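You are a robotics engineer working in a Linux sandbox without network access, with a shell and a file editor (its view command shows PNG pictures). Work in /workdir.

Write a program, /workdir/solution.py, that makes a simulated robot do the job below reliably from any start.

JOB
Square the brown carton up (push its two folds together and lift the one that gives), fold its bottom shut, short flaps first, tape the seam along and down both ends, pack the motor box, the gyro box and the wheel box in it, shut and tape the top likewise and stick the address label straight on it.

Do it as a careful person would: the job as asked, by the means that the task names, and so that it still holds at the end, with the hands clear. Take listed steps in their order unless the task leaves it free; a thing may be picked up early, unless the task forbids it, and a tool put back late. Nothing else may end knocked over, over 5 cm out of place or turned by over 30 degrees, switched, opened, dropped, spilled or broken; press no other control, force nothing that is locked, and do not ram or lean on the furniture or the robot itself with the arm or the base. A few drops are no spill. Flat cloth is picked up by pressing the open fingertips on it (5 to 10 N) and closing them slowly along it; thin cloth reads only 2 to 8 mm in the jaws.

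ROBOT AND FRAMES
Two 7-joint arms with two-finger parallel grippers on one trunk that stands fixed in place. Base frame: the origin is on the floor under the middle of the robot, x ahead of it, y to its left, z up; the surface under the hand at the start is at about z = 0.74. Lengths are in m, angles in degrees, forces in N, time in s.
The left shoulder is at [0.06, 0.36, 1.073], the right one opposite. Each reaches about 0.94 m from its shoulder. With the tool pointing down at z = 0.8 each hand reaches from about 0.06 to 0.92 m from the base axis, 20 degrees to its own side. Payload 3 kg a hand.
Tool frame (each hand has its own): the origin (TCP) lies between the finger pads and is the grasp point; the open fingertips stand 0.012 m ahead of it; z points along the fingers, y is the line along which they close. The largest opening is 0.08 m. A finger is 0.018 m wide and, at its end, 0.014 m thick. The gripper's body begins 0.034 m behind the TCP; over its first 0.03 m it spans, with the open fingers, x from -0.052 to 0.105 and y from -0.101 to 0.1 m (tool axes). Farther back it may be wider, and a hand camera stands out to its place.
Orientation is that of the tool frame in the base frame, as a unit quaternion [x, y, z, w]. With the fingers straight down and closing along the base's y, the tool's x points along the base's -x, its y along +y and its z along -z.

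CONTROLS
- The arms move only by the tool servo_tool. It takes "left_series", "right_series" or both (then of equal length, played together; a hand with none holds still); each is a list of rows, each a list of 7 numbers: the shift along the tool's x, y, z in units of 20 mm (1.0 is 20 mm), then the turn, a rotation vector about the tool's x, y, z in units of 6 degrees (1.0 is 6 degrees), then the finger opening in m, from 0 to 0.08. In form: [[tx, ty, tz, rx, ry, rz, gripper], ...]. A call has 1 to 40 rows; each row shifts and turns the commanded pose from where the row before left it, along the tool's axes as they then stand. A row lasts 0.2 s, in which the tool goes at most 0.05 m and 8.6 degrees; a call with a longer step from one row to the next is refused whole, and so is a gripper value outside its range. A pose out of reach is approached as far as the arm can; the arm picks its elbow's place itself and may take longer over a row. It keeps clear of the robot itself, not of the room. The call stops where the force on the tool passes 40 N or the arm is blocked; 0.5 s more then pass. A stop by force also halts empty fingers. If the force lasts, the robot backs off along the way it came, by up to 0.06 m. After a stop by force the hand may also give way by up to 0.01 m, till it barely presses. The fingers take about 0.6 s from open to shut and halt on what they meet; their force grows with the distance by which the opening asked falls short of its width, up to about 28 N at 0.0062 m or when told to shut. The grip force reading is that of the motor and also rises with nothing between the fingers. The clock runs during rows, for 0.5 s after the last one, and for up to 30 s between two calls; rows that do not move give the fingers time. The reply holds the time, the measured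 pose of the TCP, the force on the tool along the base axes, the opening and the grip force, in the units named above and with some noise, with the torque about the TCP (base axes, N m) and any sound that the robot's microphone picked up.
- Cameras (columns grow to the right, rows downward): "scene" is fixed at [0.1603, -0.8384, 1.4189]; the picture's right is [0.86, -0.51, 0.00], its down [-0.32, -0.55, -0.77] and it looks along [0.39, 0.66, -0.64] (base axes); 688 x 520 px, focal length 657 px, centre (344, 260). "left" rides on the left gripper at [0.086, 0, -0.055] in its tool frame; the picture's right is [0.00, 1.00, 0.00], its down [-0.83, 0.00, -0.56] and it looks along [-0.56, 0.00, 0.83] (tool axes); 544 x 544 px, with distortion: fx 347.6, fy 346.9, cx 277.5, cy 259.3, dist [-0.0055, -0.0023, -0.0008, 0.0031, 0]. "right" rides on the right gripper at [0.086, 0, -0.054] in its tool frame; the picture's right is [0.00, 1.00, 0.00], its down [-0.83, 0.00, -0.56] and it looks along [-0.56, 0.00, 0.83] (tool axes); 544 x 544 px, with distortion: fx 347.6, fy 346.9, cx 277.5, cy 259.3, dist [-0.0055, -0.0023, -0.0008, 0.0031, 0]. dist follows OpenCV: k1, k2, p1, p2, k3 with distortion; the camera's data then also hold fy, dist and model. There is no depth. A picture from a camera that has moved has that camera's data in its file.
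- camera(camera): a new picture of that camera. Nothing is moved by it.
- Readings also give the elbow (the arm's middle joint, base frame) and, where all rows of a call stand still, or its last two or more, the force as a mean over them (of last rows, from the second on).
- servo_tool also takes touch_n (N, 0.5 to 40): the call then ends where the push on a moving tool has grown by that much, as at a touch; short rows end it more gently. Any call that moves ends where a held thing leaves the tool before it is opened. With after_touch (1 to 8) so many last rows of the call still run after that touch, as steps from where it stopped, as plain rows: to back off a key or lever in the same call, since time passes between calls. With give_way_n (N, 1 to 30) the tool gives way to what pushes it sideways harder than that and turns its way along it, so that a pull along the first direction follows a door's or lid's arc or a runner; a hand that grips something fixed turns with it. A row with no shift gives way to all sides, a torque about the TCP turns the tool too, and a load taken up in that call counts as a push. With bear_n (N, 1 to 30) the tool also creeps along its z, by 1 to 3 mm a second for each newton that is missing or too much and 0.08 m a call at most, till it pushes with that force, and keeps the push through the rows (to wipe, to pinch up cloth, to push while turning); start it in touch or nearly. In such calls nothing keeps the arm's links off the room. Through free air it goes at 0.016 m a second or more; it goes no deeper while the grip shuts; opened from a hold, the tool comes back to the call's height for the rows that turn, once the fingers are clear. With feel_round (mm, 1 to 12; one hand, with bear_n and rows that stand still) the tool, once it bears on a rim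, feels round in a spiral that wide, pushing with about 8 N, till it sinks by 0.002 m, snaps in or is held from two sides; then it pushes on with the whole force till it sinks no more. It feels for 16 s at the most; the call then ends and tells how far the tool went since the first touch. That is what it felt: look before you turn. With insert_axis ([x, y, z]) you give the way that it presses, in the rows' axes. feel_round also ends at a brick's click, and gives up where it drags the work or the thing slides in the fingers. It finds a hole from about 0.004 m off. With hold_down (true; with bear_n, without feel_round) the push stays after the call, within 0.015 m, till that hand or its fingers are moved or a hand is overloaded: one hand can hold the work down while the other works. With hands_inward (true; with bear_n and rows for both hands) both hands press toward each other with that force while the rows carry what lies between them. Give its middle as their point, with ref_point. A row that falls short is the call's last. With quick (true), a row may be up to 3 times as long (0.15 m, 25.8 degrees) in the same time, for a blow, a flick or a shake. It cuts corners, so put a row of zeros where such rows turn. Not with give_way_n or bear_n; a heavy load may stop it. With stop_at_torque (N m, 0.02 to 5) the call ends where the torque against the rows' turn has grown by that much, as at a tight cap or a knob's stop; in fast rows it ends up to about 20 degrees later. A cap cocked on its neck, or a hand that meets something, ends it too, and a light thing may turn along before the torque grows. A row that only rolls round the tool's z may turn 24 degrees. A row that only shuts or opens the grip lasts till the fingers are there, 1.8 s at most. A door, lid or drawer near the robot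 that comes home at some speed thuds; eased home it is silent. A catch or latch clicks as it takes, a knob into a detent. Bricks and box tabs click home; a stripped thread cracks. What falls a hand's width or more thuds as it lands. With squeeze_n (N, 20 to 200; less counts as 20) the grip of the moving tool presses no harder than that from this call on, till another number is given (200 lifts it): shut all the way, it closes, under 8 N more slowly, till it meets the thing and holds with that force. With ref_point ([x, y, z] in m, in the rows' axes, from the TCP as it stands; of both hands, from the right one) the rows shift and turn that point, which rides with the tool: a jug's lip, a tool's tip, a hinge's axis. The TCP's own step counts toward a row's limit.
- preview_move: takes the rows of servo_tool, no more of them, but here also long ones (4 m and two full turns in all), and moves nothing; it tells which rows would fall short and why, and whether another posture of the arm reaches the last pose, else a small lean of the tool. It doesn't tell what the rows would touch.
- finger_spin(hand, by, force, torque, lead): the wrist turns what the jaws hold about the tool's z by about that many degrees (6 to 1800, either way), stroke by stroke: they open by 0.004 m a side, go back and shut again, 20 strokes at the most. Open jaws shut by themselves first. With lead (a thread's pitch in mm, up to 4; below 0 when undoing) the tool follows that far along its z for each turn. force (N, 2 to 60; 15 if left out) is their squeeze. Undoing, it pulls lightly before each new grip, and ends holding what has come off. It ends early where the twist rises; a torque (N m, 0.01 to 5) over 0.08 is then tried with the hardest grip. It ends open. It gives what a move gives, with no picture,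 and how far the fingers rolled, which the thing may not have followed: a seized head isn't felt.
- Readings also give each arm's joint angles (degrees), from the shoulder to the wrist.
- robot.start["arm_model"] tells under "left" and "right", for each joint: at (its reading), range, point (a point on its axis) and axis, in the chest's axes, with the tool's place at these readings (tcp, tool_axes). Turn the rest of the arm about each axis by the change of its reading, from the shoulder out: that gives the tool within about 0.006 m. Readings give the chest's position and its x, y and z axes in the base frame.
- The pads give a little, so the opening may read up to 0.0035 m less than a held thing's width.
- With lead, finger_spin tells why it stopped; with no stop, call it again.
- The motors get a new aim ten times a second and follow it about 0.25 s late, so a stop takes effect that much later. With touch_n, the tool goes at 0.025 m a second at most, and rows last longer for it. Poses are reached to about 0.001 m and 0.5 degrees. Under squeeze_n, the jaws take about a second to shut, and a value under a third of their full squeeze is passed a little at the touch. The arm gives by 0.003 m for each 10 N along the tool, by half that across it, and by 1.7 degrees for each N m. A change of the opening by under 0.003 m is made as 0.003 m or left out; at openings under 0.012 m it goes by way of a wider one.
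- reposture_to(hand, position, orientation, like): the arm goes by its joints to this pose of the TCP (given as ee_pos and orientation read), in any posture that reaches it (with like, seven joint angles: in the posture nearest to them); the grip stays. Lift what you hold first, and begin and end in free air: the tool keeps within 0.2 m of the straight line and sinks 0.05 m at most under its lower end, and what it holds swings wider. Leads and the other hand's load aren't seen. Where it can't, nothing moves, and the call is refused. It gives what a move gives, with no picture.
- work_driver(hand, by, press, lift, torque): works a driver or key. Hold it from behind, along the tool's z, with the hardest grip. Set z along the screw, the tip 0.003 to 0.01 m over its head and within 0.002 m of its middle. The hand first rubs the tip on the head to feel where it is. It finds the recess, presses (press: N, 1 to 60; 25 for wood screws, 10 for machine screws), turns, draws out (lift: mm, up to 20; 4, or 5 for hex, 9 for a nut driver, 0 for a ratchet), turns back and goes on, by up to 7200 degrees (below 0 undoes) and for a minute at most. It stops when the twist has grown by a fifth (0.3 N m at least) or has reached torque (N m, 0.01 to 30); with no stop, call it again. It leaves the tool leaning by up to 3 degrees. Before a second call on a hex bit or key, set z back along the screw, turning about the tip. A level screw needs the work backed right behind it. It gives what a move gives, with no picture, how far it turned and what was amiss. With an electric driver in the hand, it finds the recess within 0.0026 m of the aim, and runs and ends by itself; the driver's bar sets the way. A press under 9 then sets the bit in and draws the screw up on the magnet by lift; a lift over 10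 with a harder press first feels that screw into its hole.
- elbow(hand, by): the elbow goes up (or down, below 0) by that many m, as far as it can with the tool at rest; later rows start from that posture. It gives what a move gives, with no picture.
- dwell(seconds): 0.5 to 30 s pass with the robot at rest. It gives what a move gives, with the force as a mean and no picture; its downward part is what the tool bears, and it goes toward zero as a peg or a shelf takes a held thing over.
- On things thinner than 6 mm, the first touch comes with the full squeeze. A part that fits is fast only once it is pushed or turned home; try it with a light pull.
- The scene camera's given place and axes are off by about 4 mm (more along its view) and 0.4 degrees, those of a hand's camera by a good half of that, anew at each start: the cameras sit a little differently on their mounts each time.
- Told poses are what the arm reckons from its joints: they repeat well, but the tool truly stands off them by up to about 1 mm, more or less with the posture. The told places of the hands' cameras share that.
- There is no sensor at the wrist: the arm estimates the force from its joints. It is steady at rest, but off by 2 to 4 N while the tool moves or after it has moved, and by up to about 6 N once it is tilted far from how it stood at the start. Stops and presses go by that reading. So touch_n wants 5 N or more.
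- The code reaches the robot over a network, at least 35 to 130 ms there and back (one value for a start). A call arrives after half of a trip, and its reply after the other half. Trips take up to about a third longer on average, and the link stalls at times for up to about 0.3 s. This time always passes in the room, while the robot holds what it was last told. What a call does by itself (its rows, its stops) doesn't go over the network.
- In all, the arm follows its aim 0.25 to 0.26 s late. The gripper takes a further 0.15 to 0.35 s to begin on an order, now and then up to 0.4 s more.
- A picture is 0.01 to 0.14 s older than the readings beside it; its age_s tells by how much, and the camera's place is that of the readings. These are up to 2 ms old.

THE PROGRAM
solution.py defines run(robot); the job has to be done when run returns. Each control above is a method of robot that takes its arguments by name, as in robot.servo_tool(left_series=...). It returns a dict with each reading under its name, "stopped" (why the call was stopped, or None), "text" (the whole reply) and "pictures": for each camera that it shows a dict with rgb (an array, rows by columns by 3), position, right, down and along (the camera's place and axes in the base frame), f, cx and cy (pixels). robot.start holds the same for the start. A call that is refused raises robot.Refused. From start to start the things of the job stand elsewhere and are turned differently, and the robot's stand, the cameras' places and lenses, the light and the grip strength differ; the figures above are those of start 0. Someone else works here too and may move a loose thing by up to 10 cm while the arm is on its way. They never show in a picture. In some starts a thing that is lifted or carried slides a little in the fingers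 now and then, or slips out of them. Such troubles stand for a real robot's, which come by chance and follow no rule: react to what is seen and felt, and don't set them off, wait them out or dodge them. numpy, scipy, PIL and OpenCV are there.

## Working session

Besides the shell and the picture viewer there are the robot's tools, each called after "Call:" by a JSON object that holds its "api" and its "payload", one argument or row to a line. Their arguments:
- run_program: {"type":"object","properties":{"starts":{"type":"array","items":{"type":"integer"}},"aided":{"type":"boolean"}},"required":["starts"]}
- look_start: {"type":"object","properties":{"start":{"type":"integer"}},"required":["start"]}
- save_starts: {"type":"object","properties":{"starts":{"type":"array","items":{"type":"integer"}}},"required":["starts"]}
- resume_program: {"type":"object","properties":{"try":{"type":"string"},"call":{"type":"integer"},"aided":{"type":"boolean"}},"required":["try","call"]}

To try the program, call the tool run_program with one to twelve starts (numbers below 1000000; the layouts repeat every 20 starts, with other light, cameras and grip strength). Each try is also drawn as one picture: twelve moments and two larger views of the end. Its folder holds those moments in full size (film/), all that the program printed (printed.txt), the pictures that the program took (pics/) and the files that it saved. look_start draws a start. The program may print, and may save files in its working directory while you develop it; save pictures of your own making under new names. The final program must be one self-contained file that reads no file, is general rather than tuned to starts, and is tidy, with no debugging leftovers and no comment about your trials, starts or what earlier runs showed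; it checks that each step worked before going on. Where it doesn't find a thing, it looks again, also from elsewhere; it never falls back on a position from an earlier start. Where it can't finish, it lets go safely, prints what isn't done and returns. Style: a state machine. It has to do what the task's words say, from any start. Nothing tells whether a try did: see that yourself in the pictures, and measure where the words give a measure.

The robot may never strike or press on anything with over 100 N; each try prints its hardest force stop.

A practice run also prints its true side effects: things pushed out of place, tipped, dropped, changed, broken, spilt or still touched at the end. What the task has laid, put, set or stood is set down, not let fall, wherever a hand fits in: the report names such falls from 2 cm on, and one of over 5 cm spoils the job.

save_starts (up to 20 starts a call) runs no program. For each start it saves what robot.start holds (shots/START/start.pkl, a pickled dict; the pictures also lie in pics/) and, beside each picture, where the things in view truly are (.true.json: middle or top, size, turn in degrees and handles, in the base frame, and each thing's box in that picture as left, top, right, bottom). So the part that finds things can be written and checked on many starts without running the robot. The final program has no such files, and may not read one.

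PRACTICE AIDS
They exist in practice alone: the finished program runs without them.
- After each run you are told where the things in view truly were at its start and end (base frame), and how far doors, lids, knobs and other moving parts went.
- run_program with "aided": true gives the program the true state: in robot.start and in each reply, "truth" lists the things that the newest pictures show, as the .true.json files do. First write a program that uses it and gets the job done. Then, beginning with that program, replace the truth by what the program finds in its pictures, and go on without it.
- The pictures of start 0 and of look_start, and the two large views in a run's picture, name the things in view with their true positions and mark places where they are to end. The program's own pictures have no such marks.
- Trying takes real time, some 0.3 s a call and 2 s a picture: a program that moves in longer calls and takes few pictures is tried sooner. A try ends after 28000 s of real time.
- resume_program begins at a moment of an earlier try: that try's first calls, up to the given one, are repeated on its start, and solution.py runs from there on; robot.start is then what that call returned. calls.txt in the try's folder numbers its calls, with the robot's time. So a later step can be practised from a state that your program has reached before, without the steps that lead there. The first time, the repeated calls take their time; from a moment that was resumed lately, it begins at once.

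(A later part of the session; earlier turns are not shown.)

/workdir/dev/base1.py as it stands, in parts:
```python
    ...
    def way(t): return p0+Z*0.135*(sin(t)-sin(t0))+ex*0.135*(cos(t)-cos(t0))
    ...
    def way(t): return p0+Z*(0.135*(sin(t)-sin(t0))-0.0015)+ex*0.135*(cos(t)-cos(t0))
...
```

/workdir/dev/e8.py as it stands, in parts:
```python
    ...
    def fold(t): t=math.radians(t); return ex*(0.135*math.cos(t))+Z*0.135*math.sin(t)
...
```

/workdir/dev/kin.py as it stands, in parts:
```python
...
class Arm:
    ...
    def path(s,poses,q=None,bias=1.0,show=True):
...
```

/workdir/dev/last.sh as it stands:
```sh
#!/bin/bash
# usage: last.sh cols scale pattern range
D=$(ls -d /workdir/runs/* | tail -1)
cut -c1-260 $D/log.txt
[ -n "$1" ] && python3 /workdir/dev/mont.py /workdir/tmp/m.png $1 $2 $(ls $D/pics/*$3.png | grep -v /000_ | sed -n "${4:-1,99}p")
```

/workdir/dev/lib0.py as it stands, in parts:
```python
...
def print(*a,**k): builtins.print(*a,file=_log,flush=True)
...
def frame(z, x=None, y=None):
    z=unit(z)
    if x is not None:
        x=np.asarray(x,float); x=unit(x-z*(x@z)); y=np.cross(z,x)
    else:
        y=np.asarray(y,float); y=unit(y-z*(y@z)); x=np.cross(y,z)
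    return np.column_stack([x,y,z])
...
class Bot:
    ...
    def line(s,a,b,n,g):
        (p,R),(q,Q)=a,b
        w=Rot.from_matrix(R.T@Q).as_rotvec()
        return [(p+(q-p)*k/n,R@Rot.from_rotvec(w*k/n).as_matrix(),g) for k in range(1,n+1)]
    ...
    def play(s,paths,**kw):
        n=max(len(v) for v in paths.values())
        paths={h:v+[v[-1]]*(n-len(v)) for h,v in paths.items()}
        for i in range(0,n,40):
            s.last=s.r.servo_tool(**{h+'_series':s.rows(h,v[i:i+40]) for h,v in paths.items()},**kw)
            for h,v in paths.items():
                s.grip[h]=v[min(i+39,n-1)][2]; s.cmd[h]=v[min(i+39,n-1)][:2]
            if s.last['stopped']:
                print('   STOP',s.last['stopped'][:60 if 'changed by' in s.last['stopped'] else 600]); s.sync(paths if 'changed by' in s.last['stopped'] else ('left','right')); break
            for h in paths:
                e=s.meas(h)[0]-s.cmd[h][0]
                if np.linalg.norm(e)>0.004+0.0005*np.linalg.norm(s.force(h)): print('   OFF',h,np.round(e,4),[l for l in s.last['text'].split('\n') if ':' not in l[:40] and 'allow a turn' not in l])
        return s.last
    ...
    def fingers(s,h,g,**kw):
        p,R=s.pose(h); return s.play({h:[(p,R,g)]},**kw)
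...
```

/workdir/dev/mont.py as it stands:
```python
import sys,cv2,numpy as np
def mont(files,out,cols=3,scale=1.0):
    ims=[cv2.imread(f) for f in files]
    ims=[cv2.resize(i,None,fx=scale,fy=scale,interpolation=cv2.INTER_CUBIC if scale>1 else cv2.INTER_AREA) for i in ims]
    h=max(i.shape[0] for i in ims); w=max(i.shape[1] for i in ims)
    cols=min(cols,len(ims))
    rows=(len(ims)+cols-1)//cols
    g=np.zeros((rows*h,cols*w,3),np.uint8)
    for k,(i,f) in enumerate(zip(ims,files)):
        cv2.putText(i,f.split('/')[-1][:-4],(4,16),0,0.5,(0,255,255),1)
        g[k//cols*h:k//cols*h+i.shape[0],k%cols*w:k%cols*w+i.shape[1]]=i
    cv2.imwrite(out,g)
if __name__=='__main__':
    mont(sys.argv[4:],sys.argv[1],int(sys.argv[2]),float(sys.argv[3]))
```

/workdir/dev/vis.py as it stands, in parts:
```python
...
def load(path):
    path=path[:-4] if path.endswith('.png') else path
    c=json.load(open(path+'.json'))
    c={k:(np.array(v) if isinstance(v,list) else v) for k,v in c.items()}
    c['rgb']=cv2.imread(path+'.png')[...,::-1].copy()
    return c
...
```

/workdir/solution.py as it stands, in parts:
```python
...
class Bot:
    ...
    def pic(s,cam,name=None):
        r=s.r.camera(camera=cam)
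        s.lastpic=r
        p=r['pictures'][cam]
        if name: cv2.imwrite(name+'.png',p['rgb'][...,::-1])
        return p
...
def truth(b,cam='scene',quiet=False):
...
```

```bash
cd /workdir; python3 - <<'E'
import json,glob,pickle
zs=set()
for f in glob.glob('shots/*/pics/*.true.json'):
    d=json.load(open(f)); d=d if isinstance(d,list) else d.get('things',d)
    for t in d:
        if 'centre' in t: zs.add((t['name'],t['centre'][2],tuple(t.get('size',()))))
print(sorted(z for z in zs if 'carton ' not in z[0] or 'leaf' in z[0]))
s=pickle.load(open('shots/5/start.pkl','rb')); print([k for k in s.keys()]); print({k:v for k,v in s['pictures']['left'].items() if k!='rgb'})
for k in range(20):
    s=pickle.load(open(f'shots/{k}/start.pkl','rb')); print(k,s['left_ee_pos'],s['right_ee_pos'],[round(v,2) for v in s['left_orientation']+s['right_orientation']])
E
```

```text
[('address label', 0.815, (0.06, 0.09, 0.0)), ('brown carton', 0.742, (0.19, 0.089, 0.004)), ('carton leaflet', 0.873, (0.42, 0.193, 0.265)), ('gyro box', 0.753, (0.06, 0.042, 0.026)), ('label feeder', 0.777, (0.12, 0.118, 0.075)), ('motor box', 0.758, (0.068, 0.048, 0.036)), ('new propeller', 0.765, (0.203, 0.02, 0.01)), ('red tape gun', 0.769, (0.307, 0.125, 0.058)), ('wheel box', 0.755, (0.086, 0.045, 0.03))]
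['stopped', 'text', 'time_s', 'left_ee_pos', 'left_orientation', 'left_ft_force', 'left_ft_torque', 'left_finger_gap', 'left_finger_force', 'left_joint angles', 'left_elbow', 'right_ee_pos', 'right_orientation', 'right_ft_force', 'right_ft_torque', 'right_finger_gap', 'right_finger_force', 'right_joint angles', 'right_elbow', 'chest position', 'chest axes', 'pictures', 'arm_model']
{'position': array([0.3881, 0.2014, 1.0968]), 'right': array([-8.0e-04,  1.0e+00, -1.2e-03]), 'down': array([0.8276, 0.0014, 0.5614]), 'along': array([ 5.614e-01, -5.000e-04, -8.276e-01]), 'f': 347.6, 'cx': 277.5, 'cy': 259.3, 'fy': 346.9, 'dist': array([-0.0055, -0.0023, -0.0008,  0.0031,  0.    ]), 'model': 'radial', 'age_s': 0.034}
0 [0.4799, 0.0745, 0.9902] [0.4644, -0.3719, 1.0401] [0.0, 1.0, 0.0, -0.0, -0.0, 1.0, 0.0, 0.0]
1 [0.6234, -0.0033, 0.9877] [0.4427, -0.4548, 1.0212] [-0.0, 1.0, 0.0, -0.0, -0.0, 1.0, 0.0, 0.0]
2 [0.5013, 0.1559, 1.0835] [0.5019, -0.2163, 1.0183] [0.0, 1.0, 0.0, 0.0, 0.0, 1.0, 0.0, 0.0]
3 [0.4063, 0.0578, 1.0548] [0.5242, -0.4252, 1.0316] [0.0, 1.0, 0.0, 0.0, 0.0, 1.0, 0.0, 0.0]
4 [0.6273, 0.15, 1.084] [0.5344, -0.3584, 1.0728] [-0.0, 1.0, 0.0, 0.0, 0.0, 1.0, 0.0, 0.0]
5 [0.4737, 0.2012, 1.042] [0.6483, -0.2198, 1.0186] [0.0, 1.0, 0.0, 0.0, 0.0, 1.0, 0.0, -0.0]
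6 [0.5028, 0.169, 0.9945] [0.472, -0.2528, 1.0259] [0.0, 1.0, 0.0, 0.0, 0.0, 1.0, 0.0, 0.0]
7 [0.6261, 0.2657, 1.0186] [0.5099, -0.277, 0.9964] [-0.0, 1.0, 0.0, 0.0, -0.0, 1.0, 0.0, 0.0]
8 [0.5896, 0.2157, 1.0565] [0.5175, -0.2692, 1.0617] [0.0, 1.0, 0.0, 0.0, 0.0, 1.0, 0.0, 0.0]
9 [0.4902, 0.2555, 1.0359] [0.627, -0.2172, 1.0502] [-0.0, 1.0, 0.0, 0.0, 0.0, 1.0, 0.0, 0.0]
10 [0.518, 0.1907, 1.0414] [0.607, -0.3346, 1.0618] [0.0, 1.0, 0.0, 0.0, -0.0, 1.0, 0.0, 0.0]
11 [0.5802, 0.1878, 0.9845] [0.4915, -0.257, 0.9805] [0.0, 1.0, 0.0, 0.0, 0.0, 1.0, 0.0, 0.0]
12 [0.5431, 0.2003, 0.9999] [0.5643, -0.3082, 1.0563] [-0.0, 1.0, 0.0, 0.0, 0.0, 1.0, 0.0, 0.0]
13 [0.5033, 0.1029, 1.0575] [0.4714, -0.3163, 1.0483] [-0.0, 1.0, 0.0, 0.0, 0.0, 1.0, 0.0, 0.0]
14 [0.4635, 0.3299, 1.0583] [0.6377, -0.1755, 1.0411] [0.0, 1.0, 0.0, 0.0, 0.0, 1.0, 0.0, 0.0]
15 [0.6368, 0.2814, 1.0655] [0.5408, -0.2724, 1.0229] [0.0, 1.0, 0.0, 0.0, 0.0, 1.0, 0.0, 0.0]
16 [0.5829, 0.2094, 1.0839] [0.4374, -0.2965, 0.9866] [0.0, 1.0, 0.0, -0.0, 0.0, 1.0, 0.0, 0.0]
17 [0.5622, 0.1262, 1.0103] [0.4681, -0.334, 1.0619] [0.0, 1.0, 0.0, 0.0, -0.0, 1.0, -0.0, 0.0]
18 [0.5478, 0.1418, 1.0585] [0.5258, -0.3844, 1.0084] [-0.0, 1.0, 0.0, -0.0, 0.0, 1.0, 0.0, 0.0]
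19 [0.5387, 0.1366, 1.0662] [0.4641, -0.2926, 1.0108] [0.0, 1.0, 0.0, 0.0, -0.0, 1.0, 0.0, 0.0]
```

```bash
mkdir -p /workdir/src; cd /workdir; cat > src/a_base.py <<'E'
"""Square, shut, tape, pack, close and label a carton with two arms."""

import math
from typing import NamedTuple

import cv2
import numpy as np
from scipy.optimize import least_squares, minimize
from scipy.spatial.transform import Rotation

# ---------------------------------------------------------------- geometry

X, Y, Z = np.eye(3)
ORIGIN = np.zeros(3)


def vec(*values):
    return np.array(values, float)


def unit(v):
    return v / np.linalg.norm(v)


def sin(degrees):
    return math.sin(math.radians(degrees))


def cos(degrees):
    return math.cos(math.radians(degrees))


def wrap(degrees, period=360):
    """The equal angle nearest to zero."""
    return (degrees + period / 2) % period - period / 2


def heading(v):
    return math.degrees(math.atan2(v[1], v[0]))


def span(start, stop, step):
    """Values after start, up to stop, at most step apart."""
    count = max(1, math.ceil(abs(stop - start) / step - 1e-9))
    return np.linspace(start, stop, count + 1)[1:]


def turned(axis, degrees):
    return cv2.Rodrigues(axis * math.radians(degrees))[0]


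def axes(z, x):
    """The orientation with that z axis and its x axis nearest to x."""
    z = unit(z)
    x = unit(x - z * (x @ z))
    return np.column_stack([x, np.cross(z, x), z])


class Pose(NamedTuple):
    p: np.ndarray
    R: np.ndarray

    def __call__(self, points):
        return self.p + np.asarray(points) @ self.R.T

    def __matmul__(self, other):
        return Pose(self(other.p), self.R @ other.R)

    def inverse(self):
        return Pose(-self.p @ self.R, self.R.T)

    def shifted(self, shift):
        return Pose(self.p + shift, self.R)

    def blend(self, other, share):
        turn = Rotation.from_matrix(self.R.T @ other.R).as_rotvec()
        return Pose(self.p + share * (other.p - self.p), self.R @ cv2.Rodrigues(share * turn)[0])

    def angle_to(self, other):
        return math.degrees(math.acos(np.clip((np.trace(self.R.T @ other.R) - 1) / 2, -1, 1)))

    @property
    def yaw(self):
        return heading(self.R[:, 0])


def place(x, y, z, yaw=0.0):
    return Pose(vec(x, y, z), turned(Z, yaw))


def twist(axis, degrees):
    return Pose(ORIGIN, turned(axis, degrees))


def put(own, point, R):
    """The pose with orientation R whose own point lies at point."""
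    return Pose(point - R @ own, R)


# ---------------------------------------------------------------- the things

TABLE = 0.74

# The carton's frame lies in the middle of its walls, x along the seam, z toward the end in work.
LENGTH, WIDTH = 0.095, 0.0675  # half of the inside
BOARD = 0.0035
FLAP = 0.067
SHORT_HINGE, LONG_HINGE, LID = 0.0415, 0.0455, 0.049
ON_FLAPS, ON_BOTTOM = TABLE + 0.113, TABLE + LID
FLAT_LENGTH, FLAT_WIDTH = LENGTH + WIDTH, 0.1115

BOXES = {"wheel box": vec(0.086, 0.045, 0.030), "motor box": vec(0.068, 0.048, 0.036),
         "gyro box": vec(0.060, 0.042, 0.026)}

# The gun's frame lies where its handle is gripped, x toward the roller, y toward the roll.
GUN_HEIGHT = TABLE + 0.029
ROLLER = vec(0.194, -0.033, 0)
ROLL = vec(0.0875, 0.0265, 0)


class Trouble(Exception):
    """A step did not go as it should."""

E
cat > src/b_arms.py <<'E'

# ---------------------------------------------------------------- the arms

HANDS = LEFT, RIGHT = "left", "right"
SIDE = {LEFT: 1, RIGHT: -1}
SHOULDER = {hand: vec(0.06, 0.36 * SIDE[hand], 1.073) for hand in HANDS}
DOWN = axes(-Z, -X)
WRIST_MIDDLE = -45
CLEAR_HEIGHT = 1.04


def lean_and_spin(R):
    """Splits an orientation into a lean from the vertical and a spin from DOWN."""
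    axis = np.cross(-Z, R[:, 2])
    size = np.linalg.norm(axis)
    lean = axis / size * math.atan2(size, -R[2, 2]) if size > 1e-9 else ORIGIN
    return lean, heading(-cv2.Rodrigues(-lean)[0] @ R[:, 0])


def wrist_angle(hand, pose, near=WRIST_MIDDLE):
    """About what the last joint reads at that pose, and the spin that goes with it."""
    bearing = heading(pose.p - SHOULDER[hand])
    angle = near + wrap(SIDE[hand] * (lean_and_spin(pose.R)[1] - bearing) - near)
    return angle, bearing + SIDE[hand] * angle


class Arms:
    """Moves the hands through poses given in the base frame."""

    def __init__(self, robot):
        self.robot = robot
        self.reading = robot.start
        self.aim = {hand: self.pose(hand) for hand in HANDS}
        self.opening = {hand: float(np.clip(self.gap(hand), 0, 0.08)) for hand in HANDS}
        self.heard = ""

    def pose(self, hand):
        turn = Rotation.from_quat(self.reading[hand + "_orientation"])
        return Pose(vec(*self.reading[hand + "_ee_pos"]), turn.as_matrix())

    def gap(self, hand):
        return self.reading[hand + "_finger_gap"]

    def force(self, hand):
        return vec(*self.reading[hand + "_ft_force"])

    def take(self, reading):
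        self.reading = reading
        self.heard += " ".join(str(value) for key, value in reading.items() if "heard" in key)

    def dwell(self, seconds):
        self.take(self.robot.dwell(seconds=seconds))

    def settle(self, hands=HANDS):
        """Takes the measured poses for the commanded ones."""
        for hand in hands:
            self.aim[hand] = self.pose(hand)

    def rows(self, hand, poses):
        rows, last = [], self.aim[hand]
        for pose in poses:
            step = last.inverse() @ pose
            turn = Rotation.from_matrix(step.R).as_rotvec(degrees=True)
            rows.append([*map(float, step.p / 0.02), *map(float, turn / 6), self.opening[hand]])
            last = pose
        return rows

    def play(self, paths, **options):
        """One row for each pose. Tells whether a touch that was asked for ended it."""
        count = len(next(iter(paths.values())))
        for first in range(0, count, 40):
            part = {hand: path[first:first + 40] for hand, path in paths.items()}
            series = {hand + "_series": self.rows(hand, path) for hand, path in part.items()}
            self.take(self.robot.servo_tool(**series, **options))
            self.aim.update({hand: path[-1] for hand, path in part.items()})
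            stopped = self.reading["stopped"]
            if stopped and "touch_n" in options and "changed by" in stopped:
                self.settle(paths)
                return True
            if stopped:
                self.settle()
                raise Trouble("a move was stopped: " + stopped.split(";")[0].split(" (the")[0])
            if "out of reach" in self.reading["text"]:
                self.settle(paths)
                raise Trouble("a pose was out of reach")
        return False

    def move(self, ways, opening=None, step=0.04, turn=8, **options):
        """Straight lines from pose to pose; with two hands, their poses are reached together."""
        if opening is not None:
            self.opening.update({hand: float(opening) for hand in ways})
        paths = {hand: [] for hand in ways}
        now = {hand: self.aim[hand] for hand in ways}
        for goals in zip(*ways.values()):
            goals = dict(zip(ways, goals))
            size = max(max(np.linalg.norm(goal.p - now[hand].p) / step, goal.angle_to(now[hand]) / turn)
                       for hand, goal in goals.items())
            for hand, goal in goals.items():
                paths[hand] += [now[hand].blend(goal, share) for share in span(0, 1, 1 / max(size, 1))]
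            now = goals
        return self.play(paths, **options)

    def shift(self, hands, by, **options):
        return self.move({hand: [self.aim[hand].shifted(by)] for hand in hands}, **options)

    def grip(self, hand, opening, **options):
        self.move({hand: [self.aim[hand]]}, opening=opening, **options)

    def flight(self, hand, goal, height):
        """Up, over and down, turning the way that the wrist allows."""
        start = self.aim[hand]
        spins = (wrist_angle(hand, start, self.reading[hand + "_joint angles"][6])[1],
                 wrist_angle(hand, goal)[1])
        leans = lean_and_spin(start.R)[0], lean_and_spin(goal.R)[0]
        ends = [pose.shifted(Z * max(0, height - pose.p[2])) for pose in (start, goal)]
        size = max(np.linalg.norm(ends[1].p - ends[0].p) / 0.045,
                   math.hypot(spins[1] - spins[0], math.degrees(np.linalg.norm(leans[1] - leans[0]))) / 7.5)
        over = [Pose(ends[0].p + share * (ends[1].p - ends[0].p),
                     cv2.Rodrigues(leans[0] + share * (leans[1] - leans[0]))[0]
                     @ turned(Z, spins[0] + share * (spins[1] - spins[0])) @ DOWN)
                for share in span(0, 1, 1 / max(size, 1))]
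        return [ends[0]], over, [goal]

    def travel(self, goals, opening=None, height=CLEAR_HEIGHT):
        """Takes hands through free air, keeping above that height on the way."""
        ways = {hand: [] for hand in goals}
        for legs in zip(*(self.flight(hand, goal, height) for hand, goal in goals.items())):
            count = max(map(len, legs))
            for hand, leg in zip(goals, legs):
                ways[hand] += leg + leg[-1:] * (count - len(leg))
        self.move(ways, opening=opening, step=0.048, turn=8.4)

E
cat > src/c_moves.py <<'E'

# ---------------------------------------------------------------- where the hands go
# Each function gives hand poses in the frame of the thing that is worked on.

NEAR_EDGE, FAR_EDGE = vec(0.009, 0, 0.012), vec(-0.009, 0, 0.012)  # of the fingertips, as from the camera
GUN_GRIP = Pose(ORIGIN, np.diag([-1.0, 1, -1]))


def leaning(push, degrees, camera):
    """Fingers down and tipped toward push; camera tells the side on which the camera rides."""
    return axes(push * sin(degrees) - Z * cos(degrees), camera)


def at(frame, beats):
    """Turns a list of {hand: pose in that frame} into {hand: list of poses in the base frame}."""
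    return {hand: [frame @ beat[hand] for beat in beats] for hand in beats[0]}


def backstop(rise=0.0):
    """The left fingertips behind the flat carton's left fold."""
    return put(FAR_EDGE, vec(-FLAT_LENGTH - 0.0075, 0, rise), leaning(X, 5, -X))


def at_fold(x, z):
    """The right fingertips at the flat carton's right fold."""
    return put(NEAR_EDGE, vec(x, 0, z), leaning(-X, 20, -X))


def opening_arc(angle):
    """Where the right fold is led while the walls stand at that angle, and how the backstop rises.

    Past the ride angle the left wall leans on the left hand's body, and the carton slides away from it.
    """
    ride, arm = 49.7, 0.0625
    leaned = np.clip(angle, ride, 98)
    x = 0.138 + 2 * WIDTH * (cos(angle) - 1) + np.interp(angle, (10, 30), (0, 0.008)) + arm * (cos(ride) - cos(leaned))
    z = 0.0082 + 2 * WIDTH * (sin(angle) - 0.035) - np.interp(angle, (50, 60), (0, 0.002))
    return x, z, arm * (sin(leaned) - sin(ride))


def tube_clamp(gap):
    """Both hands on the end walls of the squared tube, which lies with its top flaps toward y."""
    down = (Y - Z) / math.sqrt(2)
    return {hand: put(NEAR_EDGE, 0.035 * Z - inward * (LENGTH + BOARD + gap),
                      axes(inward * sin(55) + down * cos(55), inward))
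            for hand, inward in ((LEFT, X), (RIGHT, -X))}


def flap_pinch(rise=0.0):
    """The right hand astride the upright right long flap."""
    return Pose(vec(0, -WIDTH - BOARD / 2, LONG_HINGE + FLAP - 0.016 + rise), DOWN)


SHORT_OPENING = 0.055


def on_short_flaps(inside, height):
    """Each hand astride an end wall, its inner fingertip that far inside and above the hinge."""
    beat = {}
    for hand, inward in ((LEFT, X), (RIGHT, -X)):
        R = leaning(inward, 18, SIDE[hand] * Y)
        finger = vec(0, math.copysign(SHORT_OPENING / 2, R[:, 1] @ inward), 0.012)
        beat[hand] = put(finger, inward * (inside - LENGTH) + Z * (SHORT_HINGE + height), R)
    return beat


def on_long_flaps(angle, rise=0.0):
    """The fingertips on the outside of the long flaps, folded in by that angle."""
    beat = {}
    for hand in HANDS:
        inward = -SIDE[hand] * Y
        R = leaning(inward, 22, -inward)
        along, face = inward * sin(angle) + Z * cos(angle), Z * sin(angle) - inward * cos(angle)
        reach = FLAP * along + 0.019 * R[:, 2] if angle < -22 else 0.048 * along
        point = -inward * WIDTH + Z * (LONG_HINGE + rise) + reach + BOARD * face - SIDE[hand] * 0.02 * X
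        beat[hand] = put(FAR_EDGE, point, R)
    return beat


def in_long_flaps(angle, rise=0.0):
    """The fingertips on the inside of the long flaps, folded in by that angle."""
    beat = {}
    for hand in HANDS:
        inward = -SIDE[hand] * Y
        point = (-inward * WIDTH + Z * (LONG_HINGE + rise) - SIDE[hand] * 0.02 * X
                 + 0.05 * (inward * sin(angle) + Z * cos(angle)))
        beat[hand] = put(NEAR_EDGE, point, leaning(inward, 20, -inward))
    return beat


def across_seam(rise):
    """The left fingertips on both long flaps, near the robot's end."""
    return Pose(vec(-0.065, 0, LID + 0.012 + rise), DOWN)


def beside_seam(rise):
    """The left fingertips on the left edge of the lid, out of the gun's way."""
    return put(NEAR_EDGE, vec(-0.01, 0.058, LID + rise), leaning(-Y, 30, Y))


def gun_at(x, z, lean):
    """The gun with its roller there, running toward the robot, its handle leaning back by that angle."""
    nose, roll = -Z * cos(lean) - X * sin(lean), X * cos(lean) - Z * sin(lean)
    return put(ROLLER, vec(x, 0, z), np.column_stack([nose, roll, np.cross(nose, roll)]))


def gun_way(*stations):
    """Poses of the gun through stations of (x, z, lean), close enough to keep the roller on its line."""
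    poses = []
    for start, stop in zip(stations, stations[1:]):
        start, stop = vec(*start), vec(*stop)
        size = max(math.hypot(*(stop - start)[:2]) / 0.007, abs(stop[2] - start[2]) / 3, 1)
        poses += [gun_at(*(start + share * (stop - start))) for share in span(0, 1, 1 / size)]
    return poses


def side_clamp(lean, gap):
    """Both hands on the long walls of the carton standing upright, leaning from above by that angle.

    With a lean below 0 they lean from below, and the fingertips' other edge bears.
    """
    beat = {}
    for hand in HANDS:
        inward = -SIDE[hand] * Y
        R = axes(inward * cos(lean) - Z * sin(lean), Z)
        edge, height = (NEAR_EDGE, 0.022) if lean >= 0 else (FAR_EDGE, 0.004)
        beat[hand] = put(edge, height * Z - inward * (WIDTH + BOARD + gap), R)
    return beat


CAMERA = Pose(vec(0.086, 0, -0.055), Rotation.from_matrix(
    np.column_stack([Y, vec(-0.828, 0, -0.561), vec(-0.561, 0, 0.828)])).as_matrix())


def viewpoint(target, bearing, elevation, distance):
    """The hand whose camera sees the target from that bearing, clear of its own fingers."""
    back = vec(cos(bearing), sin(bearing), 0)
    eye = target + distance * (back * cos(elevation) + Z * sin(elevation))
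    along = -back * cos(elevation - 8) - Z * sin(elevation - 8)
    return Pose(eye, axes(along, np.cross(back, Z))) @ CAMERA.inverse()

E
python3 - <<'E'
exec(open('/workdir/src/a_base.py').read()+open('/workdir/src/b_arms.py').read()+open('/workdir/src/c_moves.py').read())
np.set_printoptions(precision=3,suppress=True)
for b in (180,125,-125): v=viewpoint(vec(0.5,-0.2,0.85),b,48,0.33); print(v.p,v.R[:,2],v.R[:,0],lean_and_spin(v.R),wrist_angle(RIGHT,v))
E
```

```text
[ 0.377 -0.2    1.066] [ 0.274  0.    -0.962] [-0.962  0.    -0.274] (array([ 0.   , -0.277,  0.   ]), -1.611474497300112e-14) (26.784830932760087, -3.552713678800501e-15)
[ 0.429 -0.099  1.066] [ 0.157 -0.224 -0.962] [-0.552  0.788 -0.274] (array([-0.227, -0.159,  0.   ]), -55.0) (90.21996484444128, -55.0)
[ 0.429 -0.301  1.066] [ 0.157  0.224 -0.962] [-0.552 -0.788 -0.274] (array([ 0.227, -0.159,  0.   ]), 54.999999999999986) (-45.894708452470155, 54.99999999999998)
```

```bash
cd /workdir; cat > src/f_job.py <<'E'

# ---------------------------------------------------------------- the job

PARK = {LEFT: Pose(vec(0.42, 0.22, 1.10), DOWN), RIGHT: Pose(vec(0.44, -0.44, 1.10), DOWN)}


class Job:
    """The state machine: each state does one step, checks it and returns the next state."""

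    def __init__(self, robot):
        self.robot = robot
        self.arms = Arms(robot)
        self.end = "bottom"
        self.bench = place(0.52, -0.17, 0, 14)

    # -- helpers

    def look(self, poses):
        self.arms.travel(poses, opening=0.08)
        return [View(self.robot.camera(camera=hand), hand) for hand in poses]

    def look_around(self, target, distance=0.33):
        return self.look({hand: viewpoint(target, 130 * SIDE[hand], 48, distance) for hand in HANDS})

    def work(self, frame, beats, **options):
        return self.arms.move(at(frame, beats), **options)

    def reach(self, frame, beat, **options):
        self.arms.travel({hand: frame @ pose for hand, pose in beat.items()}, **options)

    def see_carton(self):
        self.carton, self.flaps = find_carton(self.look_around(self.carton.p), self.carton)

    # -- states

    def survey(self):
        views = self.look({hand: viewpoint(vec(0.5, y, TABLE), 180, 65, 0.45) for hand, y in ((LEFT, 0.05), (RIGHT, -0.33))})
        self.flat = find_flat(views)
        self.gun = find_gun(views)
        return self.square_up

    def square_up(self):
        arms, flat = self.arms, self.flat
        start = {LEFT: backstop(0.007), RIGHT: at_fold(FLAT_LENGTH + 0.01, 0.0082)}
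        self.reach(flat, {hand: pose.shifted(0.05 * Z) for hand, pose in start.items()}, opening=0.04)
        self.work(flat, [start], step=0.02)
        self.work(flat, [{LEFT: backstop(-0.007)}], step=0.002, touch_n=6)
        level = (flat.inverse() @ arms.aim[LEFT]).p[2] - backstop().p[2] + 0.0003
        print("level", level)
        self.work(flat, [{LEFT: backstop(level), RIGHT: at_fold(0.138, 0.0082)}], step=0.004)
        beats = [{LEFT: backstop(level + rise), RIGHT: at_fold(x, z)} for x, z, rise in map(opening_arc, span(2, 98, 2))]
        self.work(flat, beats[:24])
        self.work(flat, beats[24:])
        away = [beats[-1][LEFT].shifted(by) for by in (-0.02 * X, -0.03 * X + 0.08 * Z, -0.08 * X + 0.22 * Z)]
        self.work(flat, [{LEFT: pose} for pose in away])
        bend = lambda angles: [{RIGHT: at_fold(*opening_arc(angle)[:2])} for angle in angles]
        for a,b in ((98,120),(120,135),(135,148)):
            self.work(flat, bend(span(a, b, 2))); peek(self, 'left')
        arms.dwell(3); peek(self, 'left')
        self.work(flat, bend(span(148, 88, 5))); peek(self, 'left')
        arms.shift([RIGHT], flat.R @ vec(0.02, 0, 0.05), step=0.01)
        self.tube = flat @ place(-0.03, 0, 0.071)
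        return self.stand_up

    def stand_up(self):
        arms = self.arms
        self.tube, angle = find_tube(self.look_around(self.tube.p), self.tube)
        tube = self.tube
        self.reach(tube.shifted(0.1 * Z), tube_clamp(0.04), opening=0.03)
        self.work(tube, [tube_clamp(0.02)])
        self.work(tube, [tube_clamp(-0.004)], step=0.004)
        self.work(tube.shifted(0.08 * Z), [tube_clamp(-0.004)], step=0.01)
        goal = place(*self.bench.p[:2], ON_FLAPS, -90)
        ways = [tube.shifted(0.08 * Z).blend(goal.shifted(0.04 * Z), share) @ twist(X, -90 * share) for share in span(0, 1, 1 / 18)]
        arms.move({hand: [frame @ pose for frame in ways] for hand, pose in tube_clamp(-0.004).items()})
        stood = goal @ twist(X, -90)
        self.work(stood, [tube_clamp(-0.004)], step=0.006)
        self.work(stood, [tube_clamp(0.03)], step=0.006)
        self.work(stood.shifted(0.15 * Z), [tube_clamp(0.05)])
        self.carton = goal @ twist(Z, 180)
        return self.turn_to_bench

    def turn_to_bench(self):
        arms = self.arms
        self.see_carton()
        carton, goal = self.carton, self.bench.shifted(ON_FLAPS * Z)
        arms.travel({LEFT: PARK[LEFT], RIGHT: carton @ flap_pinch(0.06)}, opening=0.03)
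        self.work(carton, [{RIGHT: flap_pinch()}], step=0.02)
        arms.grip(RIGHT, 0)
        arms.move({RIGHT: [carton.blend(goal, share) @ flap_pinch(0.012) for share in np.linspace(0, 1, 14)]})
        self.work(goal, [{RIGHT: flap_pinch()}], step=0.004)
        arms.grip(RIGHT, 0.025)
        self.work(goal, [{RIGHT: flap_pinch(0.07)}])
        self.carton = goal
        return self.fold_short_flaps

    def fold_short_flaps(self):
        arms = self.arms
        self.see_carton()
        carton = self.carton
        arms.travel({LEFT: PARK[LEFT], RIGHT: carton @ on_short_flaps(-0.018, 0.1)[RIGHT]}, opening=SHORT_OPENING)
        arms.travel({LEFT: carton @ on_short_flaps(-0.018, 0.1)[LEFT]})
        self.work(carton, [on_short_flaps(-0.016, 0.042)], step=0.02)
        self.work(carton, [on_short_flaps(0.03, 0.042), on_short_flaps(0.03, -0.01)], step=0.006); peek(self)
        self.work(carton, [on_short_flaps(0.028, -0.022)], step=0.004); peek(self)
        arms.dwell(20); peek(self)
        self.work(carton, [on_short_flaps(0.03, -0.01), on_short_flaps(0.03, 0.05)], step=0.008); peek(self)
        self.work(carton, [on_short_flaps(-0.01, 0.1)])
        arms.travel({LEFT: PARK[LEFT]})
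        return self.fold_long_flaps

    def fold_long_flaps(self):
        arms = self.arms
        self.see_carton()
        carton = self.carton
        first = min(self.flaps["left"], self.flaps["right"]) - 14
        self.reach(carton, on_long_flaps(first, 0.07), opening=0.06)
        self.work(carton, [on_long_flaps(first)], step=0.02)
        last = first
        for a in (20, 40, 60, 92):
            self.work(carton, [on_long_flaps(angle) for angle in span(last, a, 5)]); last = a; peek(self)
        arms.dwell(4)
        self.work(carton, [on_long_flaps(angle) for angle in span(92, 30, 10)] + [on_long_flaps(25, 0.08)])
        return self.take_gun

    def take_gun(self):
        arms = self.arms
        self.see_carton()
        carton = self.carton
        self.gun = find_gun(self.look({RIGHT: viewpoint(self.gun(0.06 * X), 180, 62, 0.36)}))
        hand = self.gun @ GUN_GRIP
        arms.travel({LEFT: carton @ across_seam(0.08), RIGHT: hand.shifted(0.06 * Z)}, opening=0.05)
        arms.move({LEFT: [carton @ across_seam(-0.007)], RIGHT: [hand]}, step=0.006)
        arms.grip(RIGHT, 0)
        arms.shift([RIGHT], 0.05 * Z, step=0.02)
        self.hold = GUN_GRIP
        return self.tape

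    def tape(self):
        arms, carton = self.arms, self.carton
        end, top = LENGTH + BOARD, LID

        def run(*stations):
            arms.move({RIGHT: [carton @ pose @ self.hold for pose in gun_way(*stations)]})
            peek(self, None)

        above = carton @ gun_at(end + 0.035, top + 0.07, 20) @ self.hold
        arms.travel({RIGHT: above.shifted(-0.2 * carton.R[:, 1])}, height=1.1)
        arms.move({RIGHT: [above, carton @ gun_at(end + 0.025, top - 0.055, 20) @ self.hold]}, step=0.025)
        press = 0.008
        corner = [(end + press * cos(a), top + press * sin(a), 20) for a in range(0, 91, 15)]
        run((end + 0.025, top - 0.055, 20), (end + press, top - 0.055, 20))
        run((end + press, top - 0.055, 20), *corner)
        run(corner[-1], (end - 0.04, top + press, 30), (end - 0.075, top + press, 30))
        self.work(carton, [{LEFT: across_seam(0.05)}], step=0.015)
        self.work(carton, [{LEFT: across_seam(0.05).shifted(0.12 * Y)}, {LEFT: beside_seam(0.04).shifted(0.05 * Y)}, {LEFT: beside_seam(0.01)}], opening=0.08)
        self.work(carton, [{LEFT: beside_seam(-0.01)}], step=0.005)
        return self.tape2

    def tape2(self):
        arms, carton = self.arms, self.carton
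        end, top, press = LENGTH + BOARD, LID, 0.008

        def run(*stations):
            arms.move({RIGHT: [carton @ pose @ self.hold for pose in gun_way(*stations)]})
            peek(self, None)
        run((end - 0.075, top + press, 30), (-end + 0.03, top + press, -20), (-end, top + press, -45))
        run(*[(-end - press * sin(a), top + press * cos(a), -45 - a / 18) for a in range(0, 91, 15)])
        for k in range(3):
            run((-end - press, top - 0.02 * k, -50), (-end - press, top - 0.02 * (k + 1), -50))
        for a in (-50, -45, -40, -35, -30):
            run((-end - press, top - 0.06, a), (-end - press, top - 0.06, a + 5))
            if 'snap' in arms.heard: break
        run((-end - press, top - 0.06, a + 5), (-end - 0.04, top - 0.06, a + 5))
        arms.shift([RIGHT], 0.12 * Z)
        self.work(carton, [{LEFT: beside_seam(0.05)}])
        return self.put_gun_back

    def put_gun_back(self):
        arms = self.arms
        hand = self.gun @ self.hold
        arms.move({RIGHT: [arms.aim[RIGHT].shifted(vec(0.1, -0.15, 0))]})
        arms.travel({LEFT: PARK[LEFT], RIGHT: hand.shifted(0.06 * Z)}, height=1.1)
        arms.move({RIGHT: [hand]}, step=0.008)
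        arms.grip(RIGHT, 0.05)
        arms.shift([RIGHT], 0.08 * Z)
        self.see_carton()
        return None

E
cat > dev/harness.py <<'E'

# ================= dev harness
import pickle, glob, builtins, sys, os, traceback, time as _time
np.set_printoptions(suppress=True,linewidth=200,precision=4)
_log=open('log.txt','w')
def print(*a,**k): builtins.print(*a,file=_log,flush=True)
class Spy:
    def __init__(s,r): s.r=r; s.start=r.start; s.n=0; s.state=''; s.T={}
    def __getattr__(s,k):
        f=getattr(s.r,k)
        if not callable(f) or k=='preview_move': return f
        def g(*a,**kw):
            s.n+=1; r=f(*a,**kw)
            if k=='camera':
                T={t['name'].replace('brown carton','C').strip():t for t in r.get('truth',[]) if 'centre' in t}
                r['T']=T; pic=r['pictures'][kw['camera']]
                if T and getattr(s,'keep',True):
                    os.makedirs('data',exist_ok=True)
                    pickle.dump(dict(T=T,state=s.state,cam=kw['camera'],pic={k:v for k,v in pic.items() if k!='rgb'},png=cv2.imencode('.png',pic['rgb'])[1]),open('data/%03d_%s_%s.pkl'%(s.n,s.state,kw['camera']),'wb'))
            else:
                extra=[l for l in r['text'].split('\n') if ('out of reach' in l or 'itself' in l)]
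                if r['stopped'] and 'changed by' not in r['stopped']: print('   STOP',s.n,r['stopped'][:300])
                if extra: print('   NOTE',s.n,str(extra)[:300])
            return r
        return g
def tline(T):
    s=''
    for n,t in sorted(T.items()):
        if n.startswith('C ') and 'now' in t and abs(t['now'])>1.6 and n not in('C back wall',) and not(n=='C right wall' and 'C left wall' in T): s+=' %s=%g'%(''.join(w[0] for w in n.split()[1:]),t['now'])
    if 'C' in T: s+=' | C %s yaw %s tilt %s'%(T['C']['centre'],T['C']['yaw'],T['C']['tilt'])
    return s
def peek(job,*cams,tag=''):
    L=job.arms.reading; f=lambda v,n:' '.join('%.*f'%(n,x) for x in v); T={}
    job.robot.keep=False
    for c in (cams or ('left','right')):
        if c: T.update(job.robot.camera(camera=c)['T'])
    job.robot.keep=True
    print('  %d t=%.0f %s'%(job.robot.n,L['time_s'],tag),*['%s[%s] F[%s] g%.1f j4=%.0f|'%(h[0],f(L[h+'_ee_pos'],3),f(L[h+'_ft_force'],0),1000*L[h+'_finger_gap'],L[h+'_joint angles'][3]) for h in HANDS],*[L[k] for k in L if 'heard' in k],tline(T))
    return T
def plain(o):
    if isinstance(o,Pose): return ('__pose__',o.p,o.R)
    if isinstance(o,dict): return {k:plain(v) for k,v in o.items()}
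    if type(o) in(list,tuple): return type(o)(plain(v) for v in o)
    if type(o).__name__ in('Room',): return ('__obj__',type(o).__name__,plain(o.__dict__))
    return o
def unplain(o):
    if type(o) is tuple and len(o)==3 and isinstance(o[0],str):
        if o[0]=='__pose__': return Pose(o[1],o[2])
        if o[0]=='__obj__': x=object.__new__(globals()[o[1]]); x.__dict__.update(unplain(o[2])); return x
    if isinstance(o,dict): return {k:unplain(v) for k,v in o.items()}
    if type(o) in(list,tuple): return type(o)(unplain(v) for v in o)
    return o
def mark(job,name):
    job.arms.dwell(0.5); L=job.arms.reading
    pickle.dump(dict(t=L['time_s'],p=np.r_[L['left_ee_pos'],L['right_ee_pos']],state=name,n=job.robot.n,
        job=plain({k:v for k,v in job.__dict__.items() if k not in('robot','arms') and not callable(v) or isinstance(v,Pose)}),arms=plain(dict(aim=job.arms.aim,opening=job.arms.opening))),open('ck_%03d_%s.pkl'%(job.robot.n,name),'wb'))
    print('==',name,'call',job.robot.n,'t=%.0f'%L['time_s']); job.robot.state=name
def resume(job):
    st=job.robot.start
    if st['time_s']==0: return None
    key=np.r_[st['left_ee_pos'],st['right_ee_pos']]
    for f in sorted(glob.glob('/workdir/runs/*/ck_*_*.pkl'),reverse=True):
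        c=pickle.load(open(f,'rb'))
        if 'job' in c and abs(c['t']-st['time_s'])<0.35 and np.abs(c['p']-key).max()<0.0015:
            job.__dict__.update(unplain(c['job'])); job.arms.__dict__.update(unplain(c['arms'])); job.robot.n=c['n']; print('resumed',f); job.robot.state=c['state']
            return getattr(job,c['state'])
    raise RuntimeError('no checkpoint')
E
cat > dev/truth.py <<'E'

class View:
    def __init__(s,reply,cam): s.T=reply['T']
def merged(views):
    T={}
    for v in views: T.update(v.T)
    print('   truth',tline(T)); return T
def find_flat(views):
    T=merged(views)['C']; return place(*T['centre'][:2],TABLE,T['yaw'])@place(0.066,0,0)
def find_gun(views):
    T=merged(views)['red tape gun']; print('   gun',T['centre'],T['yaw'],T['tilt']); return place(*T['centre'][:2],GUN_HEIGHT,T['yaw'])@place(-0.0523,-0.0173,0)
def middle(T):
    for a,b in(('C','C back wall'),('C left wall','C right wall')):
        if a in T and b in T: return (vec(*T[a]['centre'])+vec(*T[b]['centre']))/2
def find_tube(views,guess):
    T=merged(views); return place(*middle(T)[:2],TABLE+0.071,T['C']['yaw']),180-T['C back wall']['now']
def find_carton(views,guess):
    T=merged(views); c=middle(T); w=T['C'] if 'C' in T else T['C back wall']
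    yaw=T['C']['yaw'] if 'C' in T else heading(vec(*T['C left wall']['centre'])-vec(*T['C right wall']['centre']))
    P=place(*c[:2],guess.p[2],guess.yaw+wrap(yaw-guess.yaw,180)); flaps=dict(left=0,right=0,near=0,far=0)
    for n,t in T.items():
        if n.endswith('flap'):
            q=P.inverse()(t['centre'])
            if ('bottom' in n)==(guess.p[2]>0.82): flaps[('left' if q[1]>0 else 'right') if n.split()[1] in('front','back') else ('far' if q[0]>0 else 'near')]=t['now']
    return P,flaps
def run(robot):
    job=Job(Spy(robot)); state=resume(job); first=state is not None; state=state or job.survey
    stop=open('/workdir/dev/stop').read().split()
    while state:
        if not first: mark(job,state.__name__)
        if state.__name__ in stop and not first: break
        first=False
        try: state=state()
        except Exception as e:
            print(traceback.format_exc()[-900:]); peek(job,'scene','left','right'); break
E
cat > dev/build.sh <<'E'
#!/bin/bash
cd /workdir; echo "$@" > dev/stop
cat src/a_base.py src/b_arms.py src/c_moves.py src/f_job.py dev/harness.py dev/truth.py > solution.py; python3 -m py_compile solution.py
E
chmod +x dev/build.sh; dev/build.sh take_gun
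```

```text
(no output)
```

Call:
{"api": "run_program", "payload": {
  "starts": [6],
  "aided": true
}}

```text
start 6: the program ran to its end; ended at 35 s after 20 calls; force stops 1, the hardest at 49 N; side effects: parcel right is still touched; picture: runs/024_start6/film.png
truly, at the start (base frame, m): brown carton middle [0.498, -0.112, 0.742], turned -95.0 degrees; motor box middle [0.377, 0.095, 0.758], turned -157.0 degrees; brown carton inside top [0.46, -0.108, 0.811], turned -95.0 degrees; gyro box middle [0.496, 0.084, 0.753], turned 31.0 degrees; wheel box middle [0.512, 0.195, 0.755], turned -133.0 degrees; address label middle [0.63, 0.109, 0.815], turned -59.0 degrees; label feeder middle [0.663, 0.128, 0.777], turned -59.0 degrees; brown carton back wall middle [0.486, -0.246, 0.75], turned to 178.0 degrees (shut 90.0, open 0.0); brown carton right wall middle [0.483, -0.274, 0.744], turned to 2.0 degrees (shut 90.0, open 0.0); brown carton back bottom flap middle [0.407, -0.238, 0.75], turned to 0.0 degrees (shut 90.0, open 0.0); brown carton right bottom flap middle [0.408, -0.266, 0.744], turned to -0.0 degrees (shut 90.0, open 0.0); brown carton back top flap middle [0.564, -0.253, 0.75], turned to 0.0 degrees (shut 90.0, open 0.0); brown carton right top flap middle [0.558, -0.28, 0.744], turned to -0.0 degrees (shut 90.0, open 0.0); brown carton front bottom flap middle [0.42, -0.104, 0.742], turned to 0.0 degrees (shut 90.0, open 0.0); brown carton left wall middle [0.501, -0.084, 0.748], turned to 2.0 degrees (shut 90.0, open 0.0); brown carton front top flap middle [0.577, -0.119, 0.742], turned to 0.0 degrees (shut 90.0, open 0.0)
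truly, at the end (base frame, m): brown carton middle [0.499, -0.135, 0.742], turned -94.0 degrees; motor box middle [0.377, 0.095, 0.758], turned -157.0 degrees; brown carton inside top [0.461, -0.132, 0.811], turned -94.0 degrees; gyro box middle [0.496, 0.084, 0.753], turned 31.0 degrees; wheel box middle [0.512, 0.195, 0.755], turned -133.0 degrees; address label middle [0.63, 0.109, 0.815], turned -59.0 degrees; brown carton right wall middle [0.496, -0.183, 0.793], turned to 135.0 degrees (shut 90.0, open 0.0); brown carton right bottom flap middle [0.421, -0.178, 0.792], turned to -0.0 degrees (shut 90.0, open 0.0); brown carton right top flap middle [0.571, -0.189, 0.792], turned to -0.0 degrees (shut 90.0, open 0.0); brown carton back wall middle [0.506, -0.04, 0.841], turned to 45.0 degrees (shut 90.0, open 0.0); brown carton front bottom flap middle [0.42, -0.129, 0.742], turned to 0.1 degrees (shut 90.0, open 0.0); brown carton front top flap middle [0.578, -0.141, 0.742], turned to 0.2 degrees (shut 90.0, open 0.0); brown carton back bottom flap middle [0.427, -0.034, 0.841], turned to 0.0 degrees (shut 90.0, open 0.0); brown carton back top flap middle [0.585, -0.046, 0.841], turned to 0.0 degrees (shut 90.0, open 0.0); brown carton left wall middle [0.51, 0.009, 0.79], turned to 135.0 degrees (shut 90.0, open 0.0); brown carton left bottom flap middle [0.435, 0.014, 0.79], turned to 0.0 degrees (shut 90.0, open 0.0)
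truly, parts that move: brown carton back wall turns from 90 (shut) to 0 (open) degrees: 178 at the start, 45 to 178 on the way, 45 at the end; brown carton right wall turns from 90 (shut) to 0 (open) degrees: 2 at the start, 2 to 135 on the way, 135 at the end; brown carton back bottom flap turns from 90 (shut) to 0 (open) degrees: 0 at the start, 0 to 0 on the way, 0 at the end; brown carton right bottom flap turns from 90 (shut) to 0 (open) degrees: -0 at the start, -0 to -0 on the way, -0 at the end; brown carton back top flap turns from 90 (shut) to 0 (open) degrees: 0 at the start, 0 to 0 on the way, 0 at the end; brown carton right top flap turns from 90 (shut) to 0 (open) degrees: -0 at the start, -0 to -0 on the way, -0 at the end; brown carton front bottom flap turns from 90 (shut) to 0 (open) degrees: 0 at the start, 0 to 0.1 on the way, 0.1 at the end; brown carton left wall turns from 90 (shut) to 0 (open) degrees: 2 at the start, 2 to 135 on the way, 135 at the end
```

```bash
cd /workdir; dev/last.sh
```

```text
== survey call 1 t=1
   truth  lw=2 | C [0.498, -0.112, 0.742] yaw -95.0 tilt 0
   truth  lw=2 | C [0.498, -0.112, 0.742] yaw -95.0 tilt 0
   gun [0.59, -0.449, 0.769] -9.0 0
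== square_up call 5 t=4
level 0.0020300653076279988
  14 t=30  l[0.513 0.081 0.987] F[1 1 1] g40.2 j4=130| r[0.492 -0.182 0.868] F[-2 -1 3] g40.2 j4=146|  lw=122.8
  16 t=33  l[0.513 0.081 0.987] F[1 1 1] g40.2 j4=130| r[0.495 -0.157 0.850] F[-2 -6 12] g40.2 j4=144|  lw=135
   STOP 17 stopped in row 5 (right hand): the force on the tool passed its limit at 49 N (the readings are from after the stop); the commanded pose is now the measured one
Traceback (most recent call last):
  File "solution.py", line 685, in run
    try: state=state()
               ~~~~~^^
  File "solution.py", line 454, in square_up
    self.work(flat, bend(span(a, b, 2))); peek(self, 'left')
    ~~~~~~~~~^^^^^^^^^^^^^^^^^^^^^^^^^^^
  File "solution.py", line 422, in work
    return self.arms.move(at(frame, beats), **options)
           ~~~~~~~~~~~~~~^^^^^^^^^^^^^^^^^^^^^^^^^^^^^
  File "solution.py", line 224, in move
    return self.play(paths, **options)
           ~~~~~~~~~^^^^^^^^^^^^^^^^^^
  File "solution.py", line 205, in play
    raise Trouble("a move was stopped: " + stopped.split(";")[0].split(" (the")[0])
<run_path>.Trouble: a move was stopped: stopped in row 5 (right hand): the force on the tool passed its limit at 49 N

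  20 t=34  l[0.514 0.082 0.987] F[1 1 0] g40.2 j4=130| r[0.498 -0.150 0.850] F[-1 -0 3] g40.2 j4=143|  lw=135 | C [0.499, -0.135, 0.742] yaw -94.0 tilt 0
```

```bash
cd /workdir; python3 - <<'E'
s=open('src/f_job.py').read()
a=s.index("        for a,b in ((98,120)"); b=s.index("        arms.shift([RIGHT], flat.R")
s=s[:a]+"""        self.work(flat, bend(span(98, 130, 2))); peek(self, 'left')
        arms.dwell(10); peek(self, 'left')
        self.work(flat, bend(span(130, 90, 5))); peek(self, 'left')
"""+s[b:]
open('src/f_job.py','w').write(s)
E
dev/build.sh take_gun
```

```text
(no output)
```

Call:
{"api": "run_program", "payload": {
  "starts": [6],
  "aided": true
}}

```text
start 6: the program ran to its end; ended at 151 s after 76 calls; force stops 1, the hardest at 43 N; side effects: parcel back bottom is still touched; parcel front bottom is still touched; picture: runs/025_start6/film.png
truly, at the start (base frame, m): brown carton middle [0.498, -0.112, 0.742], turned -95.0 degrees; motor box middle [0.377, 0.095, 0.758], turned -157.0 degrees; brown carton inside top [0.46, -0.108, 0.811], turned -95.0 degrees; gyro box middle [0.496, 0.084, 0.753], turned 31.0 degrees; wheel box middle [0.512, 0.195, 0.755], turned -133.0 degrees; address label middle [0.63, 0.109, 0.815], turned -59.0 degrees; label feeder middle [0.663, 0.128, 0.777], turned -59.0 degrees; brown carton back wall middle [0.486, -0.246, 0.75], turned to 178.0 degrees (shut 90.0, open 0.0); brown carton right wall middle [0.483, -0.274, 0.744], turned to 2.0 degrees (shut 90.0, open 0.0); brown carton back bottom flap middle [0.407, -0.238, 0.75], turned to 0.0 degrees (shut 90.0, open 0.0); brown carton right bottom flap middle [0.408, -0.266, 0.744], turned to -0.0 degrees (shut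 90.0, open 0.0); brown carton back top flap middle [0.564, -0.253, 0.75], turned to 0.0 degrees (shut 90.0, open 0.0); brown carton right top flap middle [0.558, -0.28, 0.744], turned to -0.0 degrees (shut 90.0, open 0.0); brown carton front bottom flap middle [0.42, -0.104, 0.742], turned to 0.0 degrees (shut 90.0, open 0.0); brown carton left wall middle [0.501, -0.084, 0.748], turned to 2.0 degrees (shut 90.0, open 0.0); brown carton front top flap middle [0.577, -0.119, 0.742], turned to 0.0 degrees (shut 90.0, open 0.0)
truly, at the end (base frame, m): brown carton middle [0.51, -0.104, 0.853], turned -165.0 degrees; brown carton back bottom flap middle [0.545, -0.232, 0.932], turned to 10.3 degrees (shut 90.0, open 0.0); brown carton front bottom flap middle [0.512, -0.11, 0.932], turned to 9.4 degrees (shut 90.0, open 0.0); brown carton back wall middle [0.547, -0.238, 0.853], turned to 90.3 degrees (shut 90.0, open 0.0); brown carton right wall middle [0.435, -0.197, 0.853], turned to 89.7 degrees (shut 90.0, open 0.0); brown carton left wall middle [0.622, -0.146, 0.853], turned to 89.7 degrees (shut 90.0, open 0.0); brown carton front top flap middle [0.51, -0.104, 0.774], turned to -0.8 degrees (shut 90.0, open 0.0); brown carton back top flap middle [0.546, -0.237, 0.774], turned to 1.4 degrees (shut 90.0, open 0.0); brown carton right top flap middle [0.435, -0.196, 0.778], turned to -0.0 degrees (shut 90.0, open 0.0); brown carton left top flap middle [0.622, -0.146, 0.778], turned to -0.0 degrees (shut 90.0, open 0.0); red tape gun middle [0.59, -0.449, 0.769], turned -9.0 degrees; carton leaflet middle [0.874, -0.14, 0.873], turned -90.0 degrees; label feeder middle [0.663, 0.128, 0.777], turned -59.0 degrees
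truly, parts that move: brown carton back wall turns from 90 (shut) to 0 (open) degrees: 178 at the start, 47.3 to 178 on the way, 90.3 at the end; brown carton right wall turns from 90 (shut) to 0 (open) degrees: 2 at the start, 2 to 132.7 on the way, 89.7 at the end; brown carton back bottom flap turns from 90 (shut) to 0 (open) degrees: 0 at the start, -1.6 to 11.8 on the way, 10.3 at the end; brown carton right bottom flap turns from 90 (shut) to 0 (open) degrees: -0 at the start, -0 to 127.9 on the way, 76.9 at the end; brown carton back top flap turns from 90 (shut) to 0 (open) degrees: 0 at the start, -0.2 to 1.4 on the way, 1.4 at the end; brown carton right top flap turns from 90 (shut) to 0 (open) degrees: -0 at the start, -0 to -0 on the way, -0 at the end; brown carton front bottom flap turns from 90 (shut) to 0 (open) degrees: 0 at the start, 0 to 9.4 on the way, 9.4 at the end; brown carton left wall turns from 90 (shut) to 0 (open) degrees: 2 at the start, 2 to 132.7 on the way, 89.7 at the end
```

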